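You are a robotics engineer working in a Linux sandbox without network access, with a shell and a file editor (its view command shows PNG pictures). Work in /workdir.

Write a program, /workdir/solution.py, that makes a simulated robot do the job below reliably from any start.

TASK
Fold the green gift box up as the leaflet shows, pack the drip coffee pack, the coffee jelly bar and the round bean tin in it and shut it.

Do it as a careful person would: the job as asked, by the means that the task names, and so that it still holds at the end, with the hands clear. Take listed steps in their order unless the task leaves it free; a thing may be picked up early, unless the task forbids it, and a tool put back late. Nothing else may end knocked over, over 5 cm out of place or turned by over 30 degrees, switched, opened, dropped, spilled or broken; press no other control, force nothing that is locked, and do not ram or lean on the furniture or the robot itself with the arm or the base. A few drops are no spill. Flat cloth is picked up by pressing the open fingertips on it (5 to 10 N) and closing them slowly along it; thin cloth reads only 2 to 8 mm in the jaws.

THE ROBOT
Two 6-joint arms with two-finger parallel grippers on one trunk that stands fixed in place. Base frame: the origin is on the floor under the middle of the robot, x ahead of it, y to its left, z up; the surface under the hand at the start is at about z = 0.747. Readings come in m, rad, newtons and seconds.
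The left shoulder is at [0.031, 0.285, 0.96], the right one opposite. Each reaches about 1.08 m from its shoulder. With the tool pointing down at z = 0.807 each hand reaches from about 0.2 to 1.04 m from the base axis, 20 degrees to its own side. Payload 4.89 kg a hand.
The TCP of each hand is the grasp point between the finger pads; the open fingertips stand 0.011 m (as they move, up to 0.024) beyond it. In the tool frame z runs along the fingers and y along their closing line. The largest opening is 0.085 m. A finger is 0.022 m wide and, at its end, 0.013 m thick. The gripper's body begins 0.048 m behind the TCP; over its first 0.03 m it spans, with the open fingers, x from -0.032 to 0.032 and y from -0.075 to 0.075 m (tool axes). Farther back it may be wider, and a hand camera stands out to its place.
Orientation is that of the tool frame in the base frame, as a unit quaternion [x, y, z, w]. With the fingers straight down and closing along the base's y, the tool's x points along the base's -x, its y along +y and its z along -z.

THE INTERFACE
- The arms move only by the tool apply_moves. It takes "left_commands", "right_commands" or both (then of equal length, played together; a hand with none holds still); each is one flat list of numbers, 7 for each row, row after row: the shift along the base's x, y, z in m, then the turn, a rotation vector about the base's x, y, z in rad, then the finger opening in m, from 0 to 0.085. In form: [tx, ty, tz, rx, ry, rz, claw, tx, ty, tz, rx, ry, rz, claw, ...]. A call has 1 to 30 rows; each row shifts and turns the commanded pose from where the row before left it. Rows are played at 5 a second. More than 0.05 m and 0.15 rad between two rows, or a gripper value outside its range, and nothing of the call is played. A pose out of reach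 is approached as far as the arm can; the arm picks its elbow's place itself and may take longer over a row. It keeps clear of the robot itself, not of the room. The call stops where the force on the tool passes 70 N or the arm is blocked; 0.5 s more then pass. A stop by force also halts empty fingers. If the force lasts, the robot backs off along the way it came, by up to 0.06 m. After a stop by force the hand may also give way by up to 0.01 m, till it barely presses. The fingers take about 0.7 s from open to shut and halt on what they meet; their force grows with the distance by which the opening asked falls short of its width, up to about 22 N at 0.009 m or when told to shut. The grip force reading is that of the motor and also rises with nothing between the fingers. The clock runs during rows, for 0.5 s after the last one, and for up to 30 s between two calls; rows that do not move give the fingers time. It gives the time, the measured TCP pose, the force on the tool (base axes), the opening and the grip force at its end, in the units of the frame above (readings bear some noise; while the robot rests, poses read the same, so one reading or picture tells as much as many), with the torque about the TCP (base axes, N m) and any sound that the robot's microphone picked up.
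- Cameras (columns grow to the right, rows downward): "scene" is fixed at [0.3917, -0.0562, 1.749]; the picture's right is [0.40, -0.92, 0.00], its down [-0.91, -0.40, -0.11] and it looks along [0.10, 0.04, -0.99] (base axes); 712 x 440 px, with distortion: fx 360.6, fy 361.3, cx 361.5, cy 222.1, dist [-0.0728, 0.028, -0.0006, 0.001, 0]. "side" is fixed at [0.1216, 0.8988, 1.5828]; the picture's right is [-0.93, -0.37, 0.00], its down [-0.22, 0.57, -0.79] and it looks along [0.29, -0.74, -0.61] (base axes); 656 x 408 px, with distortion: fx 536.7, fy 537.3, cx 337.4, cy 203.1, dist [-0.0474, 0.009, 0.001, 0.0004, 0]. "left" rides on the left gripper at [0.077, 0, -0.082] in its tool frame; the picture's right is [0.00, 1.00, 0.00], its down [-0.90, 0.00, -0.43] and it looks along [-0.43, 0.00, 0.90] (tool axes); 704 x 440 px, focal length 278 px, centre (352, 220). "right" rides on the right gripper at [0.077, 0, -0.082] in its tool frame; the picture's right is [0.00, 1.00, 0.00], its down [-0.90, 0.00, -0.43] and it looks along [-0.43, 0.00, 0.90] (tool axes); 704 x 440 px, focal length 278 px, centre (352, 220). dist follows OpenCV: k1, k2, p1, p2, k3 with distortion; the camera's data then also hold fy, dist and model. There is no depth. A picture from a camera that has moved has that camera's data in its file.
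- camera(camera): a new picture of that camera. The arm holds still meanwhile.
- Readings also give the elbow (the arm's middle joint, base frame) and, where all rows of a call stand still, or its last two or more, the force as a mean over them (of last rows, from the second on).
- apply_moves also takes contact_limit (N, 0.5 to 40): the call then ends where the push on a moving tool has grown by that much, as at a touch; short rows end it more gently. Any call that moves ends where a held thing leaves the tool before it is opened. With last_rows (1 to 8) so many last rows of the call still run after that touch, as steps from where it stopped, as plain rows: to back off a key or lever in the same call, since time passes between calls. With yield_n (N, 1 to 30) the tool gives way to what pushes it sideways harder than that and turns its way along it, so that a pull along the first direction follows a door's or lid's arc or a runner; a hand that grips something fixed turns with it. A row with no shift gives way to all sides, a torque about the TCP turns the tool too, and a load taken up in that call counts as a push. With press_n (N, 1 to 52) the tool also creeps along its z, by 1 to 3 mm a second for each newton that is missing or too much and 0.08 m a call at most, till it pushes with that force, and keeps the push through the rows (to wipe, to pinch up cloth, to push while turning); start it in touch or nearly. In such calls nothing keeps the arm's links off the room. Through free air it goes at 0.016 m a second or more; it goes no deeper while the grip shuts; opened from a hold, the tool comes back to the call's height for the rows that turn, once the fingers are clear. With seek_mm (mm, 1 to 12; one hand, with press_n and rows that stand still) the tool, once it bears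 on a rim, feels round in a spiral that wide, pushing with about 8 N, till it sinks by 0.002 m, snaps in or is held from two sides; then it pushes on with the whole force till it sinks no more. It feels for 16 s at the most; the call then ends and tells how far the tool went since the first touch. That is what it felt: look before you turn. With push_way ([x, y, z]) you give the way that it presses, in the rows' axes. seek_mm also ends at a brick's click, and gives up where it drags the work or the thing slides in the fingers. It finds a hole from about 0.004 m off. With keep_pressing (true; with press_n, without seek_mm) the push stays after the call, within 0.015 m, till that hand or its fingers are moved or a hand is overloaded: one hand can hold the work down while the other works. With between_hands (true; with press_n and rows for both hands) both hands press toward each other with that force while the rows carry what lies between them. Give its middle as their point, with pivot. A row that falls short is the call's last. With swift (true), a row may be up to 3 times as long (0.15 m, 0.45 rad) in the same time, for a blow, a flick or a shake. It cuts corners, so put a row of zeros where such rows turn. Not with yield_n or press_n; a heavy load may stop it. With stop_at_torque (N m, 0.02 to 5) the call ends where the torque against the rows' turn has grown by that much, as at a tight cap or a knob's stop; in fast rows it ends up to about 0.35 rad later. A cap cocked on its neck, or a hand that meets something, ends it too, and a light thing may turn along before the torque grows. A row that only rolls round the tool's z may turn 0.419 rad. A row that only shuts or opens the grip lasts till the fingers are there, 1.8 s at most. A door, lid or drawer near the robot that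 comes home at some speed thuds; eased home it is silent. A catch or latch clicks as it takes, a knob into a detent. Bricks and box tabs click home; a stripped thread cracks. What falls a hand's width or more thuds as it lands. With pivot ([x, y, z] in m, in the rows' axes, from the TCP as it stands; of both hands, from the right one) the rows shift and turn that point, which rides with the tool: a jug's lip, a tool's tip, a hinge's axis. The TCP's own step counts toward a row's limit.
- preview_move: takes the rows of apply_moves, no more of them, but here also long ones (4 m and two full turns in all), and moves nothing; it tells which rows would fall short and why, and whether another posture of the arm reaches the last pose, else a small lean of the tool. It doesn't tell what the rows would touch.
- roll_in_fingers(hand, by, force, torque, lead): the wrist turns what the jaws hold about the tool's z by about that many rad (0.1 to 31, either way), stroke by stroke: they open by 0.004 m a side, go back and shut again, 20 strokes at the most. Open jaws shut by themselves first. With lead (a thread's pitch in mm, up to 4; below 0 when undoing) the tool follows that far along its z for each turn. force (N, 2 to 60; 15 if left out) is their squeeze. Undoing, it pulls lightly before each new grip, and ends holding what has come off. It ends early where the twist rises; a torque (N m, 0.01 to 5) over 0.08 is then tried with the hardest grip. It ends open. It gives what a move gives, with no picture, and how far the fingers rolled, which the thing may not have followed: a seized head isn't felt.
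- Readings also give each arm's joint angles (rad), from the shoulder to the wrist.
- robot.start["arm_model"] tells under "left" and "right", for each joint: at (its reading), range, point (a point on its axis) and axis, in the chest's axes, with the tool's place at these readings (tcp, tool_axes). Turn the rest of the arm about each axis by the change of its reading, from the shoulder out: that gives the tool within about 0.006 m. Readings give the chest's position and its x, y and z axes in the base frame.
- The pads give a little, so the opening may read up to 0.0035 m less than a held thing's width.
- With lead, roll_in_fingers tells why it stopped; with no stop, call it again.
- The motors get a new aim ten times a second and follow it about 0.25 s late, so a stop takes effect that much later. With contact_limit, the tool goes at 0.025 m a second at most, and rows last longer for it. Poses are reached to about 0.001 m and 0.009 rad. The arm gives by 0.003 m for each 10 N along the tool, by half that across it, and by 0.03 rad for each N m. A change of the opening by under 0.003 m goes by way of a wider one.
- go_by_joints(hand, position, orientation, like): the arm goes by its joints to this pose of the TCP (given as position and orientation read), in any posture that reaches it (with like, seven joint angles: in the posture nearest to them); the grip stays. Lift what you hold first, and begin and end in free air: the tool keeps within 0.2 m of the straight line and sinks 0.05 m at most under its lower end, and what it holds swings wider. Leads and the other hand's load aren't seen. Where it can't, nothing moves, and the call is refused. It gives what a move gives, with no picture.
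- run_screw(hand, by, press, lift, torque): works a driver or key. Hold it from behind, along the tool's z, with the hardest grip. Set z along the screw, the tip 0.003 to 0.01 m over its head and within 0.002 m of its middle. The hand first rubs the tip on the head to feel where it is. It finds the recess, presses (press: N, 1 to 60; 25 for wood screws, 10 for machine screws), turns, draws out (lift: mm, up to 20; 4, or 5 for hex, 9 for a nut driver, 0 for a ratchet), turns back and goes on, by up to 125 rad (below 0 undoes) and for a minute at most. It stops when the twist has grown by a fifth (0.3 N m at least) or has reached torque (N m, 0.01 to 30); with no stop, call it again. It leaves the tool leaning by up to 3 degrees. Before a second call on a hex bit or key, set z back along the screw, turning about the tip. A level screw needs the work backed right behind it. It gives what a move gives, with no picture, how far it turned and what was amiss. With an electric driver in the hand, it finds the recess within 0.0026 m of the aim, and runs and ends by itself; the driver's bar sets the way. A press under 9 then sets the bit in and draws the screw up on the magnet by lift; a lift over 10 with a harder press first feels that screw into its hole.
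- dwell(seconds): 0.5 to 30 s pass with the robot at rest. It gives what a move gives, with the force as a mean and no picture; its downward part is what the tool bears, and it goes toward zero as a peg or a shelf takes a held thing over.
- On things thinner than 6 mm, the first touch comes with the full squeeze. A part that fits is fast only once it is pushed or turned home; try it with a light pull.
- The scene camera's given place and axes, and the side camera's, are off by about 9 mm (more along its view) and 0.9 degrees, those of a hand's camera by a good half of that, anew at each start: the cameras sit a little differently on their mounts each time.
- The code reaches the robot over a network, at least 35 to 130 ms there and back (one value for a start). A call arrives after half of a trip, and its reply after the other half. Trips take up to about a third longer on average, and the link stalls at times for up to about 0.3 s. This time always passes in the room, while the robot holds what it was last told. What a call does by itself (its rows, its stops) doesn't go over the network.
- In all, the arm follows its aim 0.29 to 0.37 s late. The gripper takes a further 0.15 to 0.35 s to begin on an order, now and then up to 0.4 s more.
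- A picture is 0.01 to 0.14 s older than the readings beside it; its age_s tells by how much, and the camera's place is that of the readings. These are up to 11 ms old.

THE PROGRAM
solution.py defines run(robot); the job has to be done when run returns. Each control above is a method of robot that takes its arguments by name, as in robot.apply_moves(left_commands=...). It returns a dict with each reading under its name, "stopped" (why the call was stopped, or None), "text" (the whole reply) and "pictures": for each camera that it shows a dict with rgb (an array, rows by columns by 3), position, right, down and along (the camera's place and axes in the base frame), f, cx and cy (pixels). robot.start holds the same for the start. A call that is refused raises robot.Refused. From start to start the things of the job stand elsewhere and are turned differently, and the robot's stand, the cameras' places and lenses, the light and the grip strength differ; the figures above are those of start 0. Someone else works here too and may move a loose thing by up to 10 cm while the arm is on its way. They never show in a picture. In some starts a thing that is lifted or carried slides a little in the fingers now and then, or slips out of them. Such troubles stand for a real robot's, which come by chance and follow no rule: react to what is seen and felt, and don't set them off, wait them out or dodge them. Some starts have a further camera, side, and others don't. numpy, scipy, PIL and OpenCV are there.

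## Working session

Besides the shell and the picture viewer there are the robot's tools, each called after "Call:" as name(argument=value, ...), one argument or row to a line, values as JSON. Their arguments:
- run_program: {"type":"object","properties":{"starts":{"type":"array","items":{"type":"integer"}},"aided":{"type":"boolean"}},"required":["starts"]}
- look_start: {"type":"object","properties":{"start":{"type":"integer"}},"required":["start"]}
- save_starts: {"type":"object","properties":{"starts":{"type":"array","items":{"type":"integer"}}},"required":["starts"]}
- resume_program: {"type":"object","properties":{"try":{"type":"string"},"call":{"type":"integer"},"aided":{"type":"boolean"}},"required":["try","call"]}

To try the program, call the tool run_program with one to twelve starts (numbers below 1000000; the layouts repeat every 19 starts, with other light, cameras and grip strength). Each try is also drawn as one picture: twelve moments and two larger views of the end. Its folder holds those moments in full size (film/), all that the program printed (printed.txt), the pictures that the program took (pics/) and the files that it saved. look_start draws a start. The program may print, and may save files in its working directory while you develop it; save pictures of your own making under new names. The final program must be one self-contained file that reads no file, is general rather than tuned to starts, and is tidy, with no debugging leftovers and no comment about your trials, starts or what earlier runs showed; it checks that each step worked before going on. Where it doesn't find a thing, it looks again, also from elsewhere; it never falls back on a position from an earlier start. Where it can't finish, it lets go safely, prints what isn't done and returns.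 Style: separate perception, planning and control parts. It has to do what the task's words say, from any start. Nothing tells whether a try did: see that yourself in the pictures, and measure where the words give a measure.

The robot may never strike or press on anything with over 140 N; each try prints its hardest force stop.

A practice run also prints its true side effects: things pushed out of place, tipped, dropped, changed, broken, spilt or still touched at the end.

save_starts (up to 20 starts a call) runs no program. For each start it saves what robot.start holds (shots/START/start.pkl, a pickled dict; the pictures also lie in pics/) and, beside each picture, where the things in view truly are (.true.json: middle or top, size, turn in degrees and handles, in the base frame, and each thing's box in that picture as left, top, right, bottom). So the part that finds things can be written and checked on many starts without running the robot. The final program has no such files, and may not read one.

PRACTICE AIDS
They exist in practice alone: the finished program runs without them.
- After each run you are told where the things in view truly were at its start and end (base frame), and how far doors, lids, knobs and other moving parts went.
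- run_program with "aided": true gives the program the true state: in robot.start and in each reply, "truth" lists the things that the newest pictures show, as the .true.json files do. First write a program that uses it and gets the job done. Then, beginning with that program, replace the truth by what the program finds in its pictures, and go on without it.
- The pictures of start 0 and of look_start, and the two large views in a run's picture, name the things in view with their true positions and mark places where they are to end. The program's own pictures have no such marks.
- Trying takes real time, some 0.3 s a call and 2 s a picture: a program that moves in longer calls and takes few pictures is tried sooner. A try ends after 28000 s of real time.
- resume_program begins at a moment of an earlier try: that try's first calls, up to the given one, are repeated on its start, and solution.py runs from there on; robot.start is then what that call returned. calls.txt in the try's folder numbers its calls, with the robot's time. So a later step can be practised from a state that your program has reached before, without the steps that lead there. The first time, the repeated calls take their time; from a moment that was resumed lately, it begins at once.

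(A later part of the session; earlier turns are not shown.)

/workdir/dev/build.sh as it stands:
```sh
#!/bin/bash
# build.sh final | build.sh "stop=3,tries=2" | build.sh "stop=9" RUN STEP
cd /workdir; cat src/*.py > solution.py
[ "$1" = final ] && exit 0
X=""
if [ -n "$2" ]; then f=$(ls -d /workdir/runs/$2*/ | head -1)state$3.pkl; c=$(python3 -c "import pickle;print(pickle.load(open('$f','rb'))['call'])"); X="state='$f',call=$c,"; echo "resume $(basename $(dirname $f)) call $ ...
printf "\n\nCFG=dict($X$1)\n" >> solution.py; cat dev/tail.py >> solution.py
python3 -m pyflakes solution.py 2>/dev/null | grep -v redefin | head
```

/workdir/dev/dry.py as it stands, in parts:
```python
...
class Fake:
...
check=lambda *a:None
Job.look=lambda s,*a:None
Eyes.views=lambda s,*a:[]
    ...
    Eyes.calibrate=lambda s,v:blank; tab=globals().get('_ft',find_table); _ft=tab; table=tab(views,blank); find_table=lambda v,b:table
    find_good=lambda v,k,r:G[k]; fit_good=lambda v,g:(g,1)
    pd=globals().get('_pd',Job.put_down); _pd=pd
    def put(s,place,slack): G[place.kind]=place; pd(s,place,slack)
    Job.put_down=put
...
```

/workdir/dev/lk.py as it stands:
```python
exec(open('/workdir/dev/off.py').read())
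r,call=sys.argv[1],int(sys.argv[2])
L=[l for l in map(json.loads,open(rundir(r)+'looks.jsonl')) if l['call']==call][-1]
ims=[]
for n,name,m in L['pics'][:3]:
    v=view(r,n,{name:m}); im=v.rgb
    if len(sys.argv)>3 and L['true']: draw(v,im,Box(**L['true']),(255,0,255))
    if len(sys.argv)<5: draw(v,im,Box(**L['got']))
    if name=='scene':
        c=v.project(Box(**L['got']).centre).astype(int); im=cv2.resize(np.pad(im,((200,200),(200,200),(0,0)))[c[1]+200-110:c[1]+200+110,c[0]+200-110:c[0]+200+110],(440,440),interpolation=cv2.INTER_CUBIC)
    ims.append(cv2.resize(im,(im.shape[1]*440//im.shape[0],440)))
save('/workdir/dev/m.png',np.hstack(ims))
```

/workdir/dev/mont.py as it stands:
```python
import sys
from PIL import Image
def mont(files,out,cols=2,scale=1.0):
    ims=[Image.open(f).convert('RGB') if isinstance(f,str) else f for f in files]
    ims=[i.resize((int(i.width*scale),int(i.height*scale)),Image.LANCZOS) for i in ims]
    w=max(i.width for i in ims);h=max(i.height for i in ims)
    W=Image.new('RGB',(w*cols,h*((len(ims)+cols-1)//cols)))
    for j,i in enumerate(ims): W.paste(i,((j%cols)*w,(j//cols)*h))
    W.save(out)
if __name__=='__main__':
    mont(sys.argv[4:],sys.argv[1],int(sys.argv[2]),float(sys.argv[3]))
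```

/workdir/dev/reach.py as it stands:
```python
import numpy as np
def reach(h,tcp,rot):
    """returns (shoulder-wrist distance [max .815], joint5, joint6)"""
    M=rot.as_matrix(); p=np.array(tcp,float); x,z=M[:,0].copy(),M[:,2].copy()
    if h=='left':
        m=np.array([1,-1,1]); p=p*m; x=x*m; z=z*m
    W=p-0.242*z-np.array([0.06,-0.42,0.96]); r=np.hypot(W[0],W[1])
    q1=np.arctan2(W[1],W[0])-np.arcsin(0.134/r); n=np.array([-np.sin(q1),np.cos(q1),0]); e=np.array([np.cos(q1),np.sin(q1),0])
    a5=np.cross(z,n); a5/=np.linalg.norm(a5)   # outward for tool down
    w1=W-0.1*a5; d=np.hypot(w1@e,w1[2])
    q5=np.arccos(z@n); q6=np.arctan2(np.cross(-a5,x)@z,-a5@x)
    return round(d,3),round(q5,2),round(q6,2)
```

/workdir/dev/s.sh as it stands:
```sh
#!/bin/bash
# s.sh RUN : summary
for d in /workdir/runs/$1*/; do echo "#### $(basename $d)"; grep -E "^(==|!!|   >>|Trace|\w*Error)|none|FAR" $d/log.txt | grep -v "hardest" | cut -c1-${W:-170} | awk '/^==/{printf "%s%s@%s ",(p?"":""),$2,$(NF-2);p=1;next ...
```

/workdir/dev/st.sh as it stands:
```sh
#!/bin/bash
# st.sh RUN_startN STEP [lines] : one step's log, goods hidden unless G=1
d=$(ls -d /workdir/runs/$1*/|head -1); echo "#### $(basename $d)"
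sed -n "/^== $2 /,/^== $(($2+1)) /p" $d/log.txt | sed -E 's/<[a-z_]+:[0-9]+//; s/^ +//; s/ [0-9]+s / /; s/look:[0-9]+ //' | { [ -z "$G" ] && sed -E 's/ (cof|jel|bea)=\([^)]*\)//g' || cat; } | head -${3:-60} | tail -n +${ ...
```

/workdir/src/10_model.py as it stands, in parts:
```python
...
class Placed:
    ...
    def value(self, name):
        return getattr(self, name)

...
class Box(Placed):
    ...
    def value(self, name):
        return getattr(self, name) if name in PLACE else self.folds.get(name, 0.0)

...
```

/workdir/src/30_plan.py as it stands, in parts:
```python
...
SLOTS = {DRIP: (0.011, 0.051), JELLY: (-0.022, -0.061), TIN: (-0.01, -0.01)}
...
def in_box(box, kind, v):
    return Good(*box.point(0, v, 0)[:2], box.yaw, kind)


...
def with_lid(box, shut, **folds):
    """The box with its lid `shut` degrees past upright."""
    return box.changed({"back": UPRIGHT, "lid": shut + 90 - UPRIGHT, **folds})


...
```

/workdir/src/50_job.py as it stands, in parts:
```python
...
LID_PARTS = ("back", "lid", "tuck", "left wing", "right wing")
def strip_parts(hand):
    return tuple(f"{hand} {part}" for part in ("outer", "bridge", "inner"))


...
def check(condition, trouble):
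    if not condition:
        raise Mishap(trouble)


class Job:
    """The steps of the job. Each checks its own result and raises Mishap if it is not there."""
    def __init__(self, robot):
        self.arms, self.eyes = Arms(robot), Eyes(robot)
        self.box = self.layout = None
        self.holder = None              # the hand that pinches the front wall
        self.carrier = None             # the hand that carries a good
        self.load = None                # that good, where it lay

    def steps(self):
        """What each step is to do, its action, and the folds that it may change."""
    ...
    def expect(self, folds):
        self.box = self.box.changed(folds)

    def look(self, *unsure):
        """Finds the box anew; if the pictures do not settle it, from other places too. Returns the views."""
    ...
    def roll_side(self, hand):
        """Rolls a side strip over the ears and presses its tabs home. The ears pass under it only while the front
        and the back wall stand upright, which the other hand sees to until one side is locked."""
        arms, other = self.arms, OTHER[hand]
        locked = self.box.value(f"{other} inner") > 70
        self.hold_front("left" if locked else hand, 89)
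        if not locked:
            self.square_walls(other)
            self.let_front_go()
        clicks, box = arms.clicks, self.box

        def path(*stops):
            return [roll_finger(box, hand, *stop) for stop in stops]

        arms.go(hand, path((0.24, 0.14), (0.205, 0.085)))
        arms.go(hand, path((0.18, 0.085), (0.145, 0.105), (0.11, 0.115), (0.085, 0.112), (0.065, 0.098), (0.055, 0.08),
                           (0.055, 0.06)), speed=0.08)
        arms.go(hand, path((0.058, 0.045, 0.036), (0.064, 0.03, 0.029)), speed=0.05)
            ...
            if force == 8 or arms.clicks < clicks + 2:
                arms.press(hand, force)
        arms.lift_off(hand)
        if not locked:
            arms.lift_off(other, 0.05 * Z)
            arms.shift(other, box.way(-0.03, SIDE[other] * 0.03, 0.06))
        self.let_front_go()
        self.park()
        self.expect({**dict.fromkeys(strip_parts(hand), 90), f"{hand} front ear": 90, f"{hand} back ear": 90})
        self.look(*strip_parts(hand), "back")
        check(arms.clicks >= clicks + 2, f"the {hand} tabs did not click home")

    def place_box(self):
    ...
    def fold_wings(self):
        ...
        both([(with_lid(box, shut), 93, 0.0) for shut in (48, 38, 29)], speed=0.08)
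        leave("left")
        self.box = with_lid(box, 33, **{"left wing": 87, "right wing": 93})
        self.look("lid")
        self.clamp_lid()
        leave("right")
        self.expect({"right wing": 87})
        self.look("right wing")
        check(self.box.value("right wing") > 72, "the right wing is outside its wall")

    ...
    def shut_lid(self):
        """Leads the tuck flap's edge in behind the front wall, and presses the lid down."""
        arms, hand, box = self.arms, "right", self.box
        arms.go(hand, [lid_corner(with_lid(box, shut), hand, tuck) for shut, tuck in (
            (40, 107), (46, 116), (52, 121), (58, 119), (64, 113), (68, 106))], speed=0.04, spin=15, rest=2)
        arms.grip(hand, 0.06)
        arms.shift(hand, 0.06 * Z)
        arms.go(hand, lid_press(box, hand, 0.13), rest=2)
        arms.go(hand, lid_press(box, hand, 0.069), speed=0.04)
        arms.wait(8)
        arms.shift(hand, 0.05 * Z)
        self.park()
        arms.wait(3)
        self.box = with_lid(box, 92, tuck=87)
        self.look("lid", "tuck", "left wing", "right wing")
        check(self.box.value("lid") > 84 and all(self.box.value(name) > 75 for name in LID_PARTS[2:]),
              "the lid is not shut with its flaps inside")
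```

```bash
cd /workdir && python3 - <<'EOF'
p='src/50_job.py'; s=open(p).read()
def rep(a,b,n=1):
    global s
    assert s.count(a)>=1,a
    s=s.replace(a,b) if n==0 else s.replace(a,b,n)
rep('''        self.expect({**dict.fromkeys(strip_parts(hand), 90), f"{hand} front ear": 90, f"{hand} back ear": 90})
        self.look(*strip_parts(hand), "back")
        check(arms.clicks >= clicks + 2, f"the {hand} tabs did not click home")
''','''        self.expect(dict.fromkeys((*strip_parts(hand), f"{hand} front ear", f"{hand} back ear"), 90))
        check(arms.clicks >= clicks + 2, f"the {hand} tabs did not click home")
        self.look("back")
''')
rep('''self.box.value("right wing") > 72,''','''self.box.value("right wing") > 65,''')
rep('''self.box.value(name) > 75 for name in LID_PARTS[2:]''','''self.box.value(name) > 65 for name in LID_PARTS[2:]''')
rep('''with_lid(box, 92, tuck=87)''','''with_lid(box, 92, **dict.fromkeys(LID_PARTS[2:], 88))''')
open(p,'w').write(s)
p='dev/dry.py'; s=open(p).read()
rep("Job.look=lambda s,*a:None","Job.look=lambda s,*a:[]")
rep("find_good=lambda v,k,r:G[k]","find_good=lambda v,k,r,*a:G[k]")
rep("def put(s,place,slack): G[place.kind]=place; pd(s,place,slack)","""def put(s,place,*a): G[place.kind]=place; pd(s,place,*a)
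    pu=globals().get('_pu',Job.push); _pu=pu
    def push(s,good,hand): pu(s,good,hand); G[good.kind]=in_box(s.box,good.kind,SLOTS[good.kind][1])
    Job.push=push""")
open(p,'w').write(s)
EOF
python3 dev/dry.py 2>&1 | tail -20 | cut -c1-200; dev/build.sh "tries=3"
```

```text
0 near 0.31 goal (0.42,0.07) moved [] {}
1 near 0.50 goal (0.59,0.07) moved [] {}
2 near 0.45 goal (0.56,0.07) moved [] {}
3 near 0.51 goal (0.60,0.07) moved [] {}
4 near 0.44 goal (0.55,0.07) moved [] {}
5 near 0.55 goal (0.64,0.07) moved [] {'3': (np.float64(0.81), np.float64(1.9))}
6 near 0.55 goal (0.64,0.07) moved [] {}
7 near 0.55 goal (0.64,0.07) moved [] {}
8 near 0.49 goal (0.58,0.07) moved [] {}
9 near 0.55 goal (0.64,0.07) moved [] {}
10 near 0.55 goal (0.64,0.07) moved [] {}
11 near 0.40 goal (0.51,0.07) moved [] {}
12 near 0.50 goal (0.59,0.07) moved [] {}
13 near 0.54 goal (0.63,0.07) moved [] {}
14 near 0.54 goal (0.63,0.07) moved [] {}
15 near 0.41 goal (0.52,0.07) moved [] {}
16 near 0.45 goal (0.56,0.07) moved [] {}
17 near 0.46 goal (0.56,0.07) moved [] {}
18 near 0.40 goal (0.51,0.07) moved [] {}
```

```bash
cd /workdir && python3 - <<'EOF'
p='src/50_job.py'; s=open(p).read()
def rep(a,b,n=1):
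    global s
    assert s.count(a)>=1,a
    s=s.replace(a,b) if n==0 else s.replace(a,b,n)
rep('''        self.load = None                # that good, where it lay
''','''        self.load = None                # that good, where it lay
        self.clicks_before = {}         # side -> the clicks heard before its wall was first rolled over
''')
rep('clicks, box = arms.clicks, self.box','clicks, box = self.clicks_before.setdefault(hand, arms.clicks), self.box')
open(p,'w').write(s)
EOF
dev/build.sh "tries=3"
```

```text
(no output)
```

Call:
run_program(
  starts=[1,3,6,8],
  aided=true,
)

```text
start 1: the program ran to its end; ended at 724 s after 459 calls; force stops 0; side effects: none; picture: runs/045_start1/film.png
truly, at the start (base frame, m): green gift box middle [0.687, -0.023, 0.748], turned -108.0 degrees; drip coffee pack middle [0.653, 0.31, 0.758], turned 94.0 degrees; green gift box inside top [0.691, -0.024, 0.749], turned -108.0 degrees; coffee jelly bar middle [0.779, 0.296, 0.757], turned -14.0 degrees; round bean tin middle [0.582, -0.368, 0.758], turned -103.0 degrees; green gift box right inner wall middle [0.628, -0.205, 0.748], turned to 0.0 degrees (shut 90.0, open 0.0); green gift box right wall top middle [0.639, -0.173, 0.748], turned to 0.0 degrees (shut 90.0, open 0.0); green gift box right front ear middle [0.57, -0.104, 0.748], turned to -0.0 degrees (shut 90.0, open 0.0); green gift box right outer wall middle [0.649, -0.14, 0.748], turned to -0.0 degrees (shut 90.0, open 0.0); green gift box left front ear middle [0.64, 0.111, 0.748], turned to -0.0 degrees (shut 90.0, open 0.0); green gift box right back ear middle [0.735, -0.158, 0.748], turned to 0.0 degrees (shut 90.0, open 0.0); green gift box left inner wall middle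 [0.746, 0.159, 0.748], turned to 0.0 degrees (shut 90.0, open 0.0); green gift box left wall top middle [0.736, 0.126, 0.748], turned to 0.0 degrees (shut 90.0, open 0.0); green gift box left outer wall middle [0.725, 0.094, 0.748], turned to -0.0 degrees (shut 90.0, open 0.0); green gift box front wall middle [0.604, 0.004, 0.748], turned to 0.0 degrees (shut 90.0, open 0.0); green gift box right lid wing middle [0.822, -0.179, 0.748], turned to 0.0 degrees (shut 90.0, open 0.0)
truly, at the end (base frame, m): green gift box middle [0.607, 0.068, 0.748], turned -94.0 degrees; drip coffee pack middle [0.607, 0.118, 0.76], turned 176.0 degrees; green gift box inside top [0.611, 0.068, 0.749], turned -94.0 degrees; coffee jelly bar middle [0.598, 0.004, 0.759], turned -8.0 degrees; round bean tin middle [0.603, 0.058, 0.76], turned -105.0 degrees; green gift box left wall top middle [0.612, 0.157, 0.812], turned to 88.4 degrees (shut 90.0, open 0.0); green gift box right wall top middle [0.601, -0.02, 0.812], turned to 88.8 degrees (shut 90.0, open 0.0); green gift box left lid wing middle [0.611, 0.151, 0.787], turned to 89.0 degrees (shut 90.0, open 0.0); green gift box left outer wall middle [0.613, 0.159, 0.78], turned to 89.6 degrees (shut 90.0, open 0.0); green gift box right lid wing middle [0.601, -0.015, 0.787], turned to 89.0 degrees (shut 90.0, open 0.0); green gift box left inner wall middle [0.612, 0.154, 0.781], turned to 91.0 degrees (shut 90.0, open 0.0); green gift box left front ear middle [0.581, 0.159, 0.779], turned to 89.5 degrees (shut 90.0, open 0.0); green gift box right outer wall middle [0.601, -0.023, 0.78], turned to 89.6 degrees (shut 90.0, open 0.0); green gift box right inner wall middle [0.601, -0.018, 0.781], turned to 90.6 degrees (shut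 90.0, open 0.0); green gift box left back ear middle [0.643, 0.155, 0.778], turned to 89.5 degrees (shut 90.0, open 0.0); green gift box right back ear middle [0.632, -0.022, 0.778], turned to 89.5 degrees (shut 90.0, open 0.0)
truly, parts that move: green gift box right inner wall turns from 90 (shut) to 0 (open) degrees: 0 at the start, 0 to 97 on the way, 90.6 at the end; green gift box right wall top turns from 90 (shut) to 0 (open) degrees: 0 at the start, 0 to 102.9 on the way, 88.8 at the end; green gift box right front ear turns from 90 (shut) to 0 (open) degrees: -0 at the start, -0 to 132.8 on the way, 89.5 at the end; green gift box right outer wall turns from 90 (shut) to 0 (open) degrees: -0 at the start, -0.5 to 91.1 on the way, 89.6 at the end; green gift box left front ear turns from 90 (shut) to 0 (open) degrees: -0 at the start, -0 to 135 on the way, 89.5 at the end; green gift box right back ear turns from 90 (shut) to 0 (open) degrees: 0 at the start, 0 to 139.5 on the way, 89.5 at the end; green gift box left inner wall turns from 90 (shut) to 0 (open) degrees: 0 at the start, 0 to 99.4 on the way, 91 at the end; green gift box left wall top turns from 90 (shut) to 0 (open) degrees: 0 at the start, 0 to 102.9 on the way, 88.4 at the end
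END

start 3: the program ran to its end; ended at 705 s after 474 calls; force stops 0; side effects: none; picture: runs/045_start3/film.png
truly, at the start (base frame, m): green gift box middle [0.642, 0.098, 0.748], turned -72.0 degrees; drip coffee pack middle [0.875, 0.339, 0.758], turned 31.0 degrees; green gift box inside top [0.646, 0.099, 0.749], turned -72.0 degrees; coffee jelly bar middle [0.854, 0.203, 0.759], turned 39.0 degrees; round bean tin middle [0.691, -0.2, 0.758], turned 104.0 degrees; green gift box right front ear middle [0.595, -0.037, 0.748], turned to -0.0 degrees (shut 90.0, open 0.0); green gift box right inner wall middle [0.701, -0.084, 0.748], turned to -0.0 degrees (shut 90.0, open 0.0); green gift box right wall top middle [0.69, -0.052, 0.748], turned to -0.0 degrees (shut 90.0, open 0.0); green gift box left inner wall middle [0.584, 0.28, 0.748], turned to -0.0 degrees (shut 90.0, open 0.0); green gift box right outer wall middle [0.68, -0.019, 0.748], turned to -0.0 degrees (shut 90.0, open 0.0); green gift box left wall top middle [0.594, 0.247, 0.748], turned to -0.0 degrees (shut 90.0, open 0.0); green gift box left outer wall middle [0.604, 0.215, 0.748], turned to 0.0 degrees (shut 90.0, open 0.0); green gift box left back ear middle [0.69, 0.232, 0.748], turned to 0.0 degrees (shut 90.0, open 0.0); green gift box front wall middle [0.559, 0.071, 0.748], turned to 0.0 degrees (shut 90.0, open 0.0); green gift box left front ear middle [0.525, 0.179, 0.748], turned to 0.0 degrees (shut 90.0, open 0.0); green gift box left lid wing middle [0.777, 0.253, 0.748], turned to 0.0 degrees (shut 90.0, open 0.0)
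truly, at the end (base frame, m): green gift box middle [0.614, 0.069, 0.748], turned -92.0 degrees; drip coffee pack middle [0.619, 0.119, 0.76], turned -2.0 degrees; green gift box inside top [0.618, 0.069, 0.749], turned -92.0 degrees; coffee jelly bar middle [0.606, 0.005, 0.759], turned -3.0 degrees; round bean tin middle [0.612, 0.057, 0.76], turned 99.0 degrees; green gift box left wall top middle [0.618, 0.158, 0.812], turned to 89.1 degrees (shut 90.0, open 0.0); green gift box right wall top middle [0.61, -0.02, 0.812], turned to 88.7 degrees (shut 90.0, open 0.0); green gift box left lid wing middle [0.618, 0.152, 0.789], turned to 89.0 degrees (shut 90.0, open 0.0); green gift box right lid wing middle [0.61, -0.014, 0.789], turned to 89.0 degrees (shut 90.0, open 0.0); green gift box left outer wall middle [0.618, 0.16, 0.78], turned to 89.6 degrees (shut 90.0, open 0.0); green gift box right outer wall middle [0.61, -0.022, 0.78], turned to 89.6 degrees (shut 90.0, open 0.0); green gift box left inner wall middle [0.618, 0.155, 0.781], turned to 90.3 degrees (shut 90.0, open 0.0); green gift box left front ear middle [0.586, 0.159, 0.779], turned to 89.5 degrees (shut 90.0, open 0.0); green gift box right inner wall middle [0.61, -0.017, 0.781], turned to 90.6 degrees (shut 90.0, open 0.0); green gift box right back ear middle [0.641, -0.021, 0.779], turned to 89.5 degrees (shut 90.0, open 0.0); green gift box left back ear middle [0.649, 0.156, 0.779], turned to 89.5 degrees (shut 90.0, open 0.0)
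truly, parts that move: green gift box right front ear turns from 90 (shut) to 0 (open) degrees: -0 at the start, -0 to 129.2 on the way, 89.5 at the end; green gift box right inner wall turns from 90 (shut) to 0 (open) degrees: -0 at the start, -0 to 96.1 on the way, 90.6 at the end; green gift box right wall top turns from 90 (shut) to 0 (open) degrees: -0 at the start, -0 to 99.2 on the way, 88.7 at the end; green gift box left inner wall turns from 90 (shut) to 0 (open) degrees: -0 at the start, -0 to 95.1 on the way, 90.3 at the end; green gift box right outer wall turns from 90 (shut) to 0 (open) degrees: -0 at the start, -0.4 to 90.3 on the way, 89.6 at the end; green gift box left wall top turns from 90 (shut) to 0 (open) degrees: -0 at the start, -0.1 to 100.3 on the way, 89.1 at the end; green gift box left outer wall turns from 90 (shut) to 0 (open) degrees: 0 at the start, -0.5 to 90.6 on the way, 89.6 at the end; green gift box left back ear turns from 90 (shut) to 0 (open) degrees: 0 at the start, 0 to 135.6 on the way, 89.5 at the end
END

start 6: the program ran to its end; ended at 738 s after 494 calls; force stops 0; side effects: none; picture: runs/045_start6/film.png
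truly, at the start (base frame, m): green gift box middle [0.684, 0.066, 0.748], turned -46.0 degrees; drip coffee pack middle [0.8, 0.398, 0.758], turned -82.0 degrees; green gift box inside top [0.687, 0.069, 0.749], turned -46.0 degrees; coffee jelly bar middle [0.888, 0.399, 0.757], turned -110.0 degrees; round bean tin middle [0.766, -0.199, 0.758], turned 126.0 degrees; green gift box left inner wall middle [0.55, 0.203, 0.748], turned to -0.0 degrees (shut 90.0, open 0.0); green gift box left wall top middle [0.574, 0.179, 0.748], turned to -0.0 degrees (shut 90.0, open 0.0); green gift box left back ear middle [0.666, 0.208, 0.748], turned to 0.0 degrees (shut 90.0, open 0.0); green gift box left outer wall middle [0.598, 0.154, 0.748], turned to -0.0 degrees (shut 90.0, open 0.0); green gift box right front ear middle [0.701, -0.075, 0.748], turned to -0.0 degrees (shut 90.0, open 0.0); green gift box left lid wing middle [0.735, 0.265, 0.748], turned to 0.0 degrees (shut 90.0, open 0.0); green gift box front wall middle [0.621, 0.005, 0.748], turned to 0.0 degrees (shut 90.0, open 0.0); green gift box left front ear middle [0.543, 0.087, 0.748], turned to -0.0 degrees (shut 90.0, open 0.0); green gift box right outer wall middle [0.77, -0.022, 0.748], turned to -0.0 degrees (shut 90.0, open 0.0); green gift box right wall top middle [0.794, -0.046, 0.748], turned to 0.0 degrees (shut 90.0, open 0.0); green gift box right inner wall middle [0.817, -0.07, 0.748], turned to 0.0 degrees (shut 90.0, open 0.0)
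truly, at the end (base frame, m): green gift box middle [0.66, 0.074, 0.748], turned -96.0 degrees; drip coffee pack middle [0.668, 0.127, 0.76], turned -6.0 degrees; green gift box inside top [0.664, 0.073, 0.749], turned -96.0 degrees; coffee jelly bar middle [0.648, 0.014, 0.759], turned 170.0 degrees; round bean tin middle [0.66, 0.065, 0.76], turned 118.0 degrees; green gift box right wall top middle [0.651, -0.015, 0.812], turned to 88.8 degrees (shut 90.0, open 0.0); green gift box left wall top middle [0.67, 0.162, 0.812], turned to 87.9 degrees (shut 90.0, open 0.0); green gift box right lid wing middle [0.65, -0.009, 0.789], turned to 89.0 degrees (shut 90.0, open 0.0); green gift box left lid wing middle [0.668, 0.156, 0.789], turned to 89.0 degrees (shut 90.0, open 0.0); green gift box right outer wall middle [0.651, -0.017, 0.78], turned to 89.6 degrees (shut 90.0, open 0.0); green gift box left outer wall middle [0.67, 0.164, 0.78], turned to 89.6 degrees (shut 90.0, open 0.0); green gift box left front ear middle [0.638, 0.165, 0.779], turned to 89.5 degrees (shut 90.0, open 0.0); green gift box right inner wall middle [0.651, -0.012, 0.781], turned to 90.6 degrees (shut 90.0, open 0.0); green gift box right back ear middle [0.682, -0.018, 0.778], turned to 89.5 degrees (shut 90.0, open 0.0); green gift box left inner wall middle [0.669, 0.159, 0.781], turned to 91.5 degrees (shut 90.0, open 0.0); green gift box right front ear middle [0.619, -0.011, 0.779], turned to 89.5 degrees (shut 90.0, open 0.0)
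truly, parts that move: green gift box left inner wall turns from 90 (shut) to 0 (open) degrees: -0 at the start, -0 to 96.1 on the way, 91.5 at the end; green gift box left wall top turns from 90 (shut) to 0 (open) degrees: -0 at the start, -0.1 to 103.5 on the way, 87.9 at the end; green gift box left back ear turns from 90 (shut) to 0 (open) degrees: 0 at the start, 0 to 136.7 on the way, 89.5 at the end; green gift box left outer wall turns from 90 (shut) to 0 (open) degrees: -0 at the start, -0 to 92.1 on the way, 89.6 at the end; green gift box right front ear turns from 90 (shut) to 0 (open) degrees: -0 at the start, -0 to 135.6 on the way, 89.5 at the end; green gift box left lid wing turns from 90 (shut) to 0 (open) degrees: 0 at the start, 0 to 95.1 on the way, 89 at the end; green gift box front wall turns from 90 (shut) to 0 (open) degrees: 0 at the start, -26.3 to 135.8 on the way, 88.8 at the end; green gift box left front ear turns from 90 (shut) to 0 (open) degrees: -0 at the start, -0 to 132.6 on the way, 89.5 at the end
END

start 8: the program ran to its end; ended at 747 s after 521 calls; force stops 0; side effects: none; picture: runs/045_start8/film.png
truly, at the start (base frame, m): green gift box middle [0.707, 0.159, 0.748], turned -61.0 degrees; drip coffee pack middle [0.71, 0.468, 0.758], turned -36.0 degrees; green gift box inside top [0.71, 0.161, 0.749], turned -61.0 degrees; coffee jelly bar middle [0.882, 0.33, 0.759], turned -61.0 degrees; round bean tin middle [0.702, -0.23, 0.758], turned -28.0 degrees; green gift box left inner wall middle [0.613, 0.326, 0.748], turned to -0.0 degrees (shut 90.0, open 0.0); green gift box left wall top middle [0.63, 0.296, 0.748], turned to -0.0 degrees (shut 90.0, open 0.0); green gift box left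 outer wall middle [0.646, 0.267, 0.748], turned to 0.0 degrees (shut 90.0, open 0.0); green gift box left back ear middle [0.726, 0.3, 0.748], turned to 0.0 degrees (shut 90.0, open 0.0); green gift box right front ear middle [0.687, 0.018, 0.748], turned to -0.0 degrees (shut 90.0, open 0.0); green gift box left front ear middle [0.576, 0.216, 0.748], turned to 0.0 degrees (shut 90.0, open 0.0); green gift box left lid wing middle [0.808, 0.339, 0.748], turned to 0.0 degrees (shut 90.0, open 0.0); green gift box front wall middle [0.63, 0.116, 0.748], turned to 0.0 degrees (shut 90.0, open 0.0); green gift box back wall middle [0.783, 0.203, 0.748], turned to -0.0 degrees (shut 90.0, open 0.0); green gift box right outer wall middle [0.767, 0.052, 0.748], turned to -0.0 degrees (shut 90.0, open 0.0); green gift box right wall top middle [0.784, 0.022, 0.748], turned to -0.0 degrees (shut 90.0, open 0.0)
truly, at the end (base frame, m): green gift box middle [0.635, 0.077, 0.748], turned -108.0 degrees; drip coffee pack middle [0.66, 0.116, 0.76], turned -18.0 degrees; green gift box inside top [0.639, 0.076, 0.749], turned -108.0 degrees; coffee jelly bar middle [0.624, 0.009, 0.759], turned -18.0 degrees; round bean tin middle [0.656, 0.051, 0.76], turned -43.0 degrees; green gift box right lid wing middle [0.625, -0.021, 0.859], turned to 53.6 degrees (shut 90.0, open 0.0); green gift box left lid wing middle [0.684, 0.164, 0.859], turned to 51.4 degrees (shut 90.0, open 0.0); green gift box tuck flap middle [0.647, 0.073, 0.943], turned to -1.3 degrees (shut 90.0, open 0.0); green gift box left wall top middle [0.662, 0.162, 0.812], turned to 87.4 degrees (shut 90.0, open 0.0); green gift box right wall top middle [0.608, -0.007, 0.812], turned to 88.4 degrees (shut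 90.0, open 0.0); green gift box lid middle [0.672, 0.065, 0.864], turned to 19.4 degrees (shut 90.0, open 0.0); green gift box left front ear middle [0.631, 0.171, 0.779], turned to 89.5 degrees (shut 90.0, open 0.0); green gift box right back ear middle [0.638, -0.017, 0.779], turned to 89.5 degrees (shut 90.0, open 0.0); green gift box left outer wall middle [0.662, 0.164, 0.78], turned to 89.6 degrees (shut 90.0, open 0.0); green gift box right outer wall middle [0.607, -0.01, 0.78], turned to 89.6 degrees (shut 90.0, open 0.0); green gift box left inner wall middle [0.661, 0.159, 0.781], turned to 92.0 degrees (shut 90.0, open 0.0)
truly, parts that move: green gift box left inner wall turns from 90 (shut) to 0 (open) degrees: -0 at the start, -0 to 94.4 on the way, 92 at the end; green gift box left wall top turns from 90 (shut) to 0 (open) degrees: -0 at the start, -0.1 to 101.7 on the way, 87.4 at the end; green gift box left outer wall turns from 90 (shut) to 0 (open) degrees: 0 at the start, 0 to 90.4 on the way, 89.6 at the end; green gift box left back ear turns from 90 (shut) to 0 (open) degrees: 0 at the start, 0 to 137.8 on the way, 89.5 at the end; green gift box right front ear turns from 90 (shut) to 0 (open) degrees: -0 at the start, -0 to 128.9 on the way, 89.5 at the end; green gift box left front ear turns from 90 (shut) to 0 (open) degrees: 0 at the start, 0 to 134.2 on the way, 89.5 at the end; green gift box left lid wing turns from 90 (shut) to 0 (open) degrees: 0 at the start, 0 to 93.2 on the way, 51.4 at the end; green gift box front wall turns from 90 (shut) to 0 (open) degrees: 0 at the start, -27.8 to 135.3 on the way, 88.6 at the end
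FAILED fold the lid's wings and tuck flap
```

```bash
cd /workdir; dev/s.sh 045; dev/st.sh 045_start8 15 70; grep -n "def fold_wings" -A42 runs/045_start8/solution.py | grep -E "both\(|leave|look|clamp|close_in" | cut -c1-90
```

```text
#### 045_start1
0@0 1@15 2@38 3@81 4@101 5@136 6@160 7@188 8@203 9@228 
   >> heard: click, click
   >> stopped in row 2 (right hand): the held thing left the tool; the commanded pose is now the measured one
10@265 
   >> stopped in row 4 (right hand): the held thing left the tool; the commanded pose is now the measured one
   >> heard: click, click
11@298 12@298 
GOOD 302 coffee none
13@336 
GOOD 340 jelly none
14@374 
GOOD 378 bean none
15@404 
LOOK 430 look:1081<fold_wings:1513 FAR ag0.68 d0.3 e(2.4,-0.9,-0.6) lfe=77/90 rw=87/86
LOOK 433 look:1081<fold_wings:1513 FAR ag0.70 d0.2 e(2.4,-0.8,-0.7) lfe=77/90 rw=87/86
16@447 end@459 
#### 045_start3
0@0 1@15 2@58 3@101 4@121 5@156 6@180 7@208 8@223 9@248 
   >> stopped in row 4 (left hand): the held thing left the tool; the commanded pose is now the measured one
   >> heard: click, click
   >> stopped in row 2 (right hand): the held thing left the tool; the commanded pose is now the measured one
10@286 
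   >> stopped in row 4 (right hand): the held thing left the tool; the commanded pose is now the measured one
   >> heard: click, click
11@319 12@319 
GOOD 323 coffee none
13@357 
GOOD 361 jelly none
14@395 
GOOD 399 bean none
15@425 16@462 end@474 
#### 045_start6
0@0 1@15 2@38 3@94 4@114 
LOOK 124 look:1081<hold_front:1130 FAR ag0.69 d0.4 e(1.9,1.9,-0.4) 
5@153 6@177 7@205 8@220 9@245 
   >> stopped in row 4 (left hand): the held thing left the tool; the commanded pose is now the measured one
   >> heard: click, click
   >> stopped in row 2 (right hand): the held thing left the tool; the commanded pose is now the measured one
10@283 
   >> heard: click, click
11@315 12@315 
GOOD 319 coffee none
13@353 
GOOD 357 jelly none
!! Trying again: the coffee jelly bar is not in the fingers.
   >> stopped in row 1 (left hand): the held thing left the tool; the commanded pose is now the measured one
GOOD 381 jelly none
14@415 
GOOD 419 bean none
15@445 16@482 end@494 
#### 045_start8
0@0 1@15 2@58 3@101 4@121 5@156 6@180 7@208 8@223 9@248 
   >> heard: click, click
   >> stopped in row 2 (right hand): the held thing left the tool; the commanded pose is now the measured one
10@285 
   >> stopped in row 2 (right hand): the held thing left the tool; the commanded pose is now the measured one
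   >> stopped in row 4 (right hand): the held thing left the tool; the commanded pose is now the measured one
   >> heard: click, click
11@319 12@319 
GOOD 323 coffee none
13@357 
GOOD 361 jelly none
GOOD 365 jelly none
14@399 
GOOD 403 bean none
15@429 
   >> stopped in row 3 (left hand): the held thing left the tool; the commanded pose is now the measured one
!! Trying again: the lid and its left wing are not between the fingers.
LOOK 477 look:1081<close_in:1092 FAR ag0.65 d0.4 e(3.1,0.3,0.4) lw=77/88 rb=95/88 li=51/62 rw=77/88
LOOK 480 look:1081<close_in:1092 FAR ag0.67 d0.3 e(1.9,1.2,0.9) lw=77/88 rb=95/88 li=53/62 rw=77/88
LOOK 483 look:1081<close_in:1092 FAR ag0.66 d0.3 e(2.2,1.2,0.9) lw=76/88 rb=95/88 li=54/62 rw=77/88
!! Trying again: the box was not seen as it should be.
   >> left hand out of reach, approached as far as the arm can: row 1 (row 1: the arm can't take that pose from this posture; short by 0.0 m and 0.052 rad)
!! Trying again: a pose was out of reach.
!! FAILED fold the lid's wings and tuck flap it failed at every try

#### 045_start8
430 close_in:1091 L[-1,0,0]w40.0 R[0,-1,1]w40.3 
LOOK 433 ag0.85 d0.2 e(0.5,-0.6,0.1) lb=94/88 lfe=83/90 rb=95/88
434 fold_wings:1494 L[0,0,-1]w40.0 R[0,1,0]w40.3 
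435 fold_wings:1499 L[0,0,0]w3.7 R[0,0,1]w4.8 
436 fold_wings:1501 L[0,1,-1]w1.9 R[0,-1,0]w4.8 y=62 li=1 lw=93 rw=95
437 fold_wings:1502 L[0,2,-1]w1.9 R[-1,-2,0]w1.9 
438 fold_wings:1504 L[3,0,6]w1.9 R[-2,-3,1]w1.9 x=606 y=64
439 fold_wings:1505  
440 fold_wings:1506 L[0,1,1]w1.9 R[0,0,0]w1.9 x=609 y=62 li=30
441 fold_wings:1507 L[1,0,0]w30.1 lw=86
442 fold_wings:1507 L[1,0,0]w30.1 
443 fold_wings:1507 L[-1,0,1]w30.1 
LOOK 446 ag0.82 d0.3 e(2.1,-0.2,-0.4) lb=94/87 lbe=83/90 ba=92/85 rb=96/88 li=16/30
447 clamp_lid:1519 L[0,1,0]w85.5 
448 clamp_lid:1520 L[0,0,0]w85.5 x=613 yaw=0 rw=93
449 clamp_lid:1521 L[2,0,3]w51.2 x=617 y=65 yaw=-3 rw=90
450 fold_wings:1511 R[0,0,0]w30.0 x=608 y=67 yaw=-7 rw=86
>> stopped in row 3 (left hand): the held thing left the tool; the commanded pose is now the measured one
451 fold_wings:1511 R[-1,0,-1]w30.0 
452 fold_wings:1511 R[0,0,0]w30.0 
453 fold_wings:1511 R[0,0,1]w30.0 ba=90
LOOK 456 ag0.78 d0.2 e(0.8,0.4,-0.1) lb=94/87 lbe=82/90 rb=96/88 li=18/31 rw=77/86
457 fold_tuck:1530 L[0,0,1]w47.3 x=602 y=76 yaw=-16 li=42 lw=88 rw=88
458 fold_tuck:1531 R[1,-1,0]w50.0 
459 fold_tuck:1533 R[0,0,2]w50.0 x=605 li=58
460 fold_tuck:1535  
461 fold_tuck:1536 R[0,1,0]w50.0 yaw=-18 li=56
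!! Trying again: the lid and its left wing are not between the fingers.
462 withdraw:1109 L[-1,0,-1]w62.4 
463 withdraw:1110 L[0,0,0]w62.4 
464 withdraw:1110 L[-1,0,1]w62.4 
465 withdraw:1111 L[0,0,-1]w62.4
466 withdraw:1109 R[1,0,0]w64.8 
467 withdraw:1110 R[-1,0,0]w64.8 li=48
468 withdraw:1110 R[0,0,0]w64.8 
469 withdraw:1111 R[0,0,-1]w64.8 
470 park:1065 L[2,1,0]w84.9 R[0,0,0]w85.0 
LOOK 473 ag0.95 d0.3 e(0.9,0.6,-0.1) lb=94/87 lbe=83/90 lw=76/88 ba=91/90 rb=96/88 li=47/48 rw=77/88 tu=4/-0
474 close_in:1091 L[0,4,1]w41.9 R[-2,-3,1]w41.5 x=614 y=74 tu=3
LOOK 477 ag0.65 d0.4 e(3.1,0.3,0.4) lw=77/88 rb=95/88 li=51/62 rw=77/88
LOOK 477 FAR ag0.65 d0.4 e(3.1,0.3,0.4) lw=77/88 rb=95/88 li=51/62 rw=77/88
LOOK 480 ag0.67 d0.3 e(1.9,1.2,0.9) lw=77/88 rb=95/88 li=53/62 rw=77/88
LOOK 480 FAR ag0.67 d0.3 e(1.9,1.2,0.9) lw=77/88 rb=95/88 li=53/62 rw=77/88
LOOK 483 ag0.66 d0.3 e(2.2,1.2,0.9) lw=76/88 rb=95/88 li=54/62 rw=77/88
LOOK 483 FAR ag0.66 d0.3 e(2.2,1.2,0.9) lw=76/88 rb=95/88 li=54/62 rw=77/88
!! Trying again: the box was not seen as it should be.
484 withdraw:1109 L[0,0,0]w56.7 x=631 y=67 li=62 tu=1
485 withdraw:1110 L[0,0,0]w56.7 li=44
486 withdraw:1110 L[0,0,0]w56.7 
487 withdraw:1111 L[1,0,0]w56.7 
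488 withdraw:1109 R[0,0,1]w55.4 
489 withdraw:1110 R[0,-1,1]w55.4 
490 withdraw:1110 R[-1,0,1]w55.4 
491 withdraw:1111 R[1,0,0]w55.4 
492 park:1065 L[0,1,0]w84.8 R[0,0,0]w85.3 
LOOK 495 ag0.96 d0.3 e(1.6,0.1,0.2) lb=94/87 lw=72/88 ba=91/90 rb=96/88 li=44/44 rw=91/88 tu=3/1
496 close_in:1091 L[0,0,-1]w39.8 R[0,0,0]w39.6 x=639 y=74 yaw=-24
LOOK 499 ag0.75 d0.3 e(3.1,1.7,0.2) lw=70/88 rb=96/88
500 close_in:1096 L[0,1,0]w39.8 R[0,-1,-1]w39.6 li=39
501 close_in:1091 L[0,0,0]w39.8 R[0,0,0]w39.6 
LOOK 504 ag0.76 d0.3 e(2.8,1.6,-0.5) lw=73/88 rb=96/88
505 fold_wings:1494 L[0,1,-1]w39.8 R[-1,0,0]w39.6 
506 fold_wings:1496 L[-3,-10,3]w7.0 R[3,9,0]w2.1 x=641 y=79 yaw=-26
507 fold_wings:1497 L[1,-13,3]w7.0 R[0,13,-3]w2.1 x=620 y=90 tilt=46
508 fold_wings:1499 L[0,0,0]w5.1 R[0,0,1]w4.8 x=627 yaw=-30 tilt=30 li=37
>> left hand out of reach, approached as far as the arm can: row 1 (row 1: the arm can't take that pose from this posture; short by 0.0 m an
!! Trying again: a pose was out of reach.
509 withdraw:1109 L[0,0,0]w20.0 x=623 y=93 tilt=19 li=21 lw=80 rw=82
510 withdraw:1110 L[0,0,0]w20.0 
1476-        """Folds both wings in and leads them between the side walls, where they stay
1478-        self.close_in(lambda box: {hand: [box.hand((0, SIDE[hand] * 0.2, 0.25), DOWN,
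1482-        def both(stops, **how):
1486-        def leave(hand):
1494-        both([(box, None, 0.04)], speed=0.1)
1496-            both([(box, None, 0.0)], rest=3)
1497-            both([(with_lid(box, shut), None, 0.0) for shut in np.linspace(lid_angle(
1499-        both([(box, None, 0.005)], rest=3)
1501-        both([(box, wing, 0.005) for wing in (20, 40, 60, 80, 100, 94) if wing > min(
1502-        both([(box, 94, 0.0)], rest=3)
1504-        both([(with_lid(box, shut), 93, 0.0) for shut in (10, 20, 30, 40, 50, 59) if 
1506-        both([(with_lid(box, shut), 93, 0.0) for shut in (48, 38, 29)], speed=0.08)
1507-        leave("left")
1509-        self.look("lid")
1510-        self.clamp_lid()
1511-        leave("right")
1513-        self.look("right wing")
1516-    def clamp_lid(self):
```

```bash
cd /workdir && for s in 1 3 6; do dev/st.sh 045_start$s 15 60 7 | grep -vE "w[0-9.]+ *$|:[0-9]+ *$"; dev/st.sh 045_start$s 16 | grep -vE "w[0-9.]+ *$|:[0-9]+ *$"; done; python3 dev/lk.py 045_start8 446 t
```

```text
#### 045_start1
412 fold_wings:1502 L[0,2,-1]w2.1 R[-1,-2,0]w2.0 rw=96
413 fold_wings:1504 L[0,3,3]w2.1 R[-1,-5,1]w2.0 x=599 y=64 rw=93 lw=94
415 fold_wings:1506 L[1,6,1]w2.1 R[0,-5,0]w2.0 x=601 li=29
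416 fold_wings:1507 L[0,0,1]w30.0 lw=86
LOOK 421 ag0.87 d0.2 e(2.4,-0.4,-0.6) lfe=77/90 rbe=82/90 ba=93/86 li=28/29
424 clamp_lid:1521 L[0,0,2]w56.3 x=603 yaw=0 rw=91
425 fold_wings:1511 R[0,0,0]w30.2 y=66 rw=86
427 fold_wings:1511 R[0,0,0]w30.2 ba=91
LOOK 430 ag0.68 d0.3 e(2.4,-0.9,-0.6) lfe=77/90 rw=87/86
LOOK 430 FAR ag0.68 d0.3 e(2.4,-0.9,-0.6) lfe=77/90 rw=87/86
LOOK 433 ag0.70 d0.2 e(2.4,-0.8,-0.7) lfe=77/90 rw=87/86
LOOK 433 FAR ag0.70 d0.2 e(2.4,-0.8,-0.7) lfe=77/90 rw=87/86
LOOK 436 ag0.70 d0.2 e(2.2,-0.7,-0.8) lfe=77/90 rw=87/86
437 fold_tuck:1530 L[1,0,0]w56.3 x=606 y=68 yaw=-3 li=34 lw=88
439 fold_tuck:1533 R[-1,-1,1]w50.5 tu=134
441 fold_tuck:1536 R[-1,-1,1]w49.8 tu=96
LOOK 447 ag0.95 d0.2 e(1.0,-0.7,-0.2) lfe=78/90
== 16 shut the lid call 447 real 815s
#### 045_start1
448 shut_lid:1547 R[2,-1,2]w45.0 li=65 rw=89 tu=110
449 shut_lid:1549 R[0,-1,1]w59.6 tu=105
452 shut_lid:1552 R[0,0,0]w0.2 li=89 tu=90
LOOK 459 ag0.91 d0.2 e(1.6,-0.9,-0.5) lfe=79/90 rw=88/89 li=90/89 lw=88/89 tu=88/90
== end call 459 real 846s
#### 045_start3
433 fold_wings:1502 L[0,1,-1]w1.8 R[0,-1,0]w2.1 rw=96
434 fold_wings:1504 L[0,4,1]w1.8 R[-1,-4,1]w2.1 x=610 rw=94
436 fold_wings:1506 L[0,3,0]w1.8 R[0,-3,0]w2.1 li=32
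437 fold_wings:1507 L[0,-1,0]w30.3 y=64 lw=86
LOOK 442 ag0.79 d0.3 e(2.3,-0.9,-0.7) li=29/32
443 clamp_lid:1519 L[-1,-1,0]w85.4 x=612
445 clamp_lid:1521 L[1,0,0]w56.8 yaw=-1
446 fold_wings:1511 R[-1,0,0]w30.2 rw=86
448 fold_wings:1511 R[-1,0,0]w30.2 ba=90
LOOK 451 ag0.75 d0.2 e(-0.3,0.5,0.4) rw=84/86
452 fold_tuck:1530 L[1,0,1]w56.5 y=67 li=37 lw=88
454 fold_tuck:1533 R[-2,-1,1]w50.5 tu=136
456 fold_tuck:1536 R[1,-1,0]w50.0 tu=92
LOOK 462 ag0.85 d0.2 e(0.9,-0.3,0.2) 
== 16 shut the lid call 462 real 775s
#### 045_start3
463 shut_lid:1547 R[0,0,0]w44.2 x=614 y=69 li=66 rw=88 tu=107
464 shut_lid:1549 R[0,0,0]w59.9 li=64 tu=103
467 shut_lid:1552 R[0,0,2]w0.0 li=89 tu=90
470 park:1065 L[0,-1,1]w85.2 R[0,0,0]w85.3 yaw=-3
LOOK 474 ag1.01 d0.2 e(2.3,0.0,-0.3) lw=88/89 li=91/89 rw=88/89 tu=88/90
== end call 474 real 809s
#### 045_start6
454 fold_wings:1504 L[-2,0,2]w1.9 R[0,3,5]w2.2 x=652
455 fold_wings:1505  y=68 lw=93
456 fold_wings:1506 L[-1,1,0]w1.9 R[1,-2,4]w2.2 li=30
457 fold_wings:1507 L[-1,0,0]w30.1 lw=86
459 fold_wings:1507 L[0,1,1]w30.1 ba=91
LOOK 462 ag0.95 d0.2 e(1.1,1.8,-0.5) lb=95/88 rfe=80/90 li=28/30 rbe=83/90
465 clamp_lid:1521 L[1,0,0]w57.4 x=656 y=70 yaw=-1 lw=88 rw=90
466 fold_wings:1511 R[0,0,0]w29.8 rw=86
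468 fold_wings:1511 R[1,1,0]w29.8 x=654
LOOK 471 ag0.71 d0.3 e(1.0,1.0,0.5) lb=95/88 rfe=80/90 lw=82/89 rw=85/86
472 fold_tuck:1530 L[0,0,-1]w57.4 x=657 y=72 yaw=-5 li=36
473 fold_tuck:1531 R[0,-1,1]w50.0 lw=90
474 fold_tuck:1533 R[-2,0,2]w50.0 tu=138
476 fold_tuck:1536 R[-1,0,1]w50.0 tu=97
477 fold_tuck:1538 L[-1,0,0]w68.4 lw=87
LOOK 482 ag0.88 d0.2 e(1.6,0.4,0.1) lb=95/88 rfe=82/90 lw=81/87
== 16 shut the lid call 482 real 828s
#### 045_start6
483 shut_lid:1547 R[-1,-1,1]w45.2 x=660 y=74 li=66 lw=89 rw=89 tu=106
484 shut_lid:1549 R[0,0,0]w60.1 tu=104
487 shut_lid:1552 R[0,0,1]w0.0 li=88 tu=91
LOOK 494 ag0.97 d0.2 e(1.6,0.5,-0.1) lb=95/88 rfe=82/90 lw=84/89 li=105/88 rw=85/89 tu=88/91
== end call 494 real 860s
```

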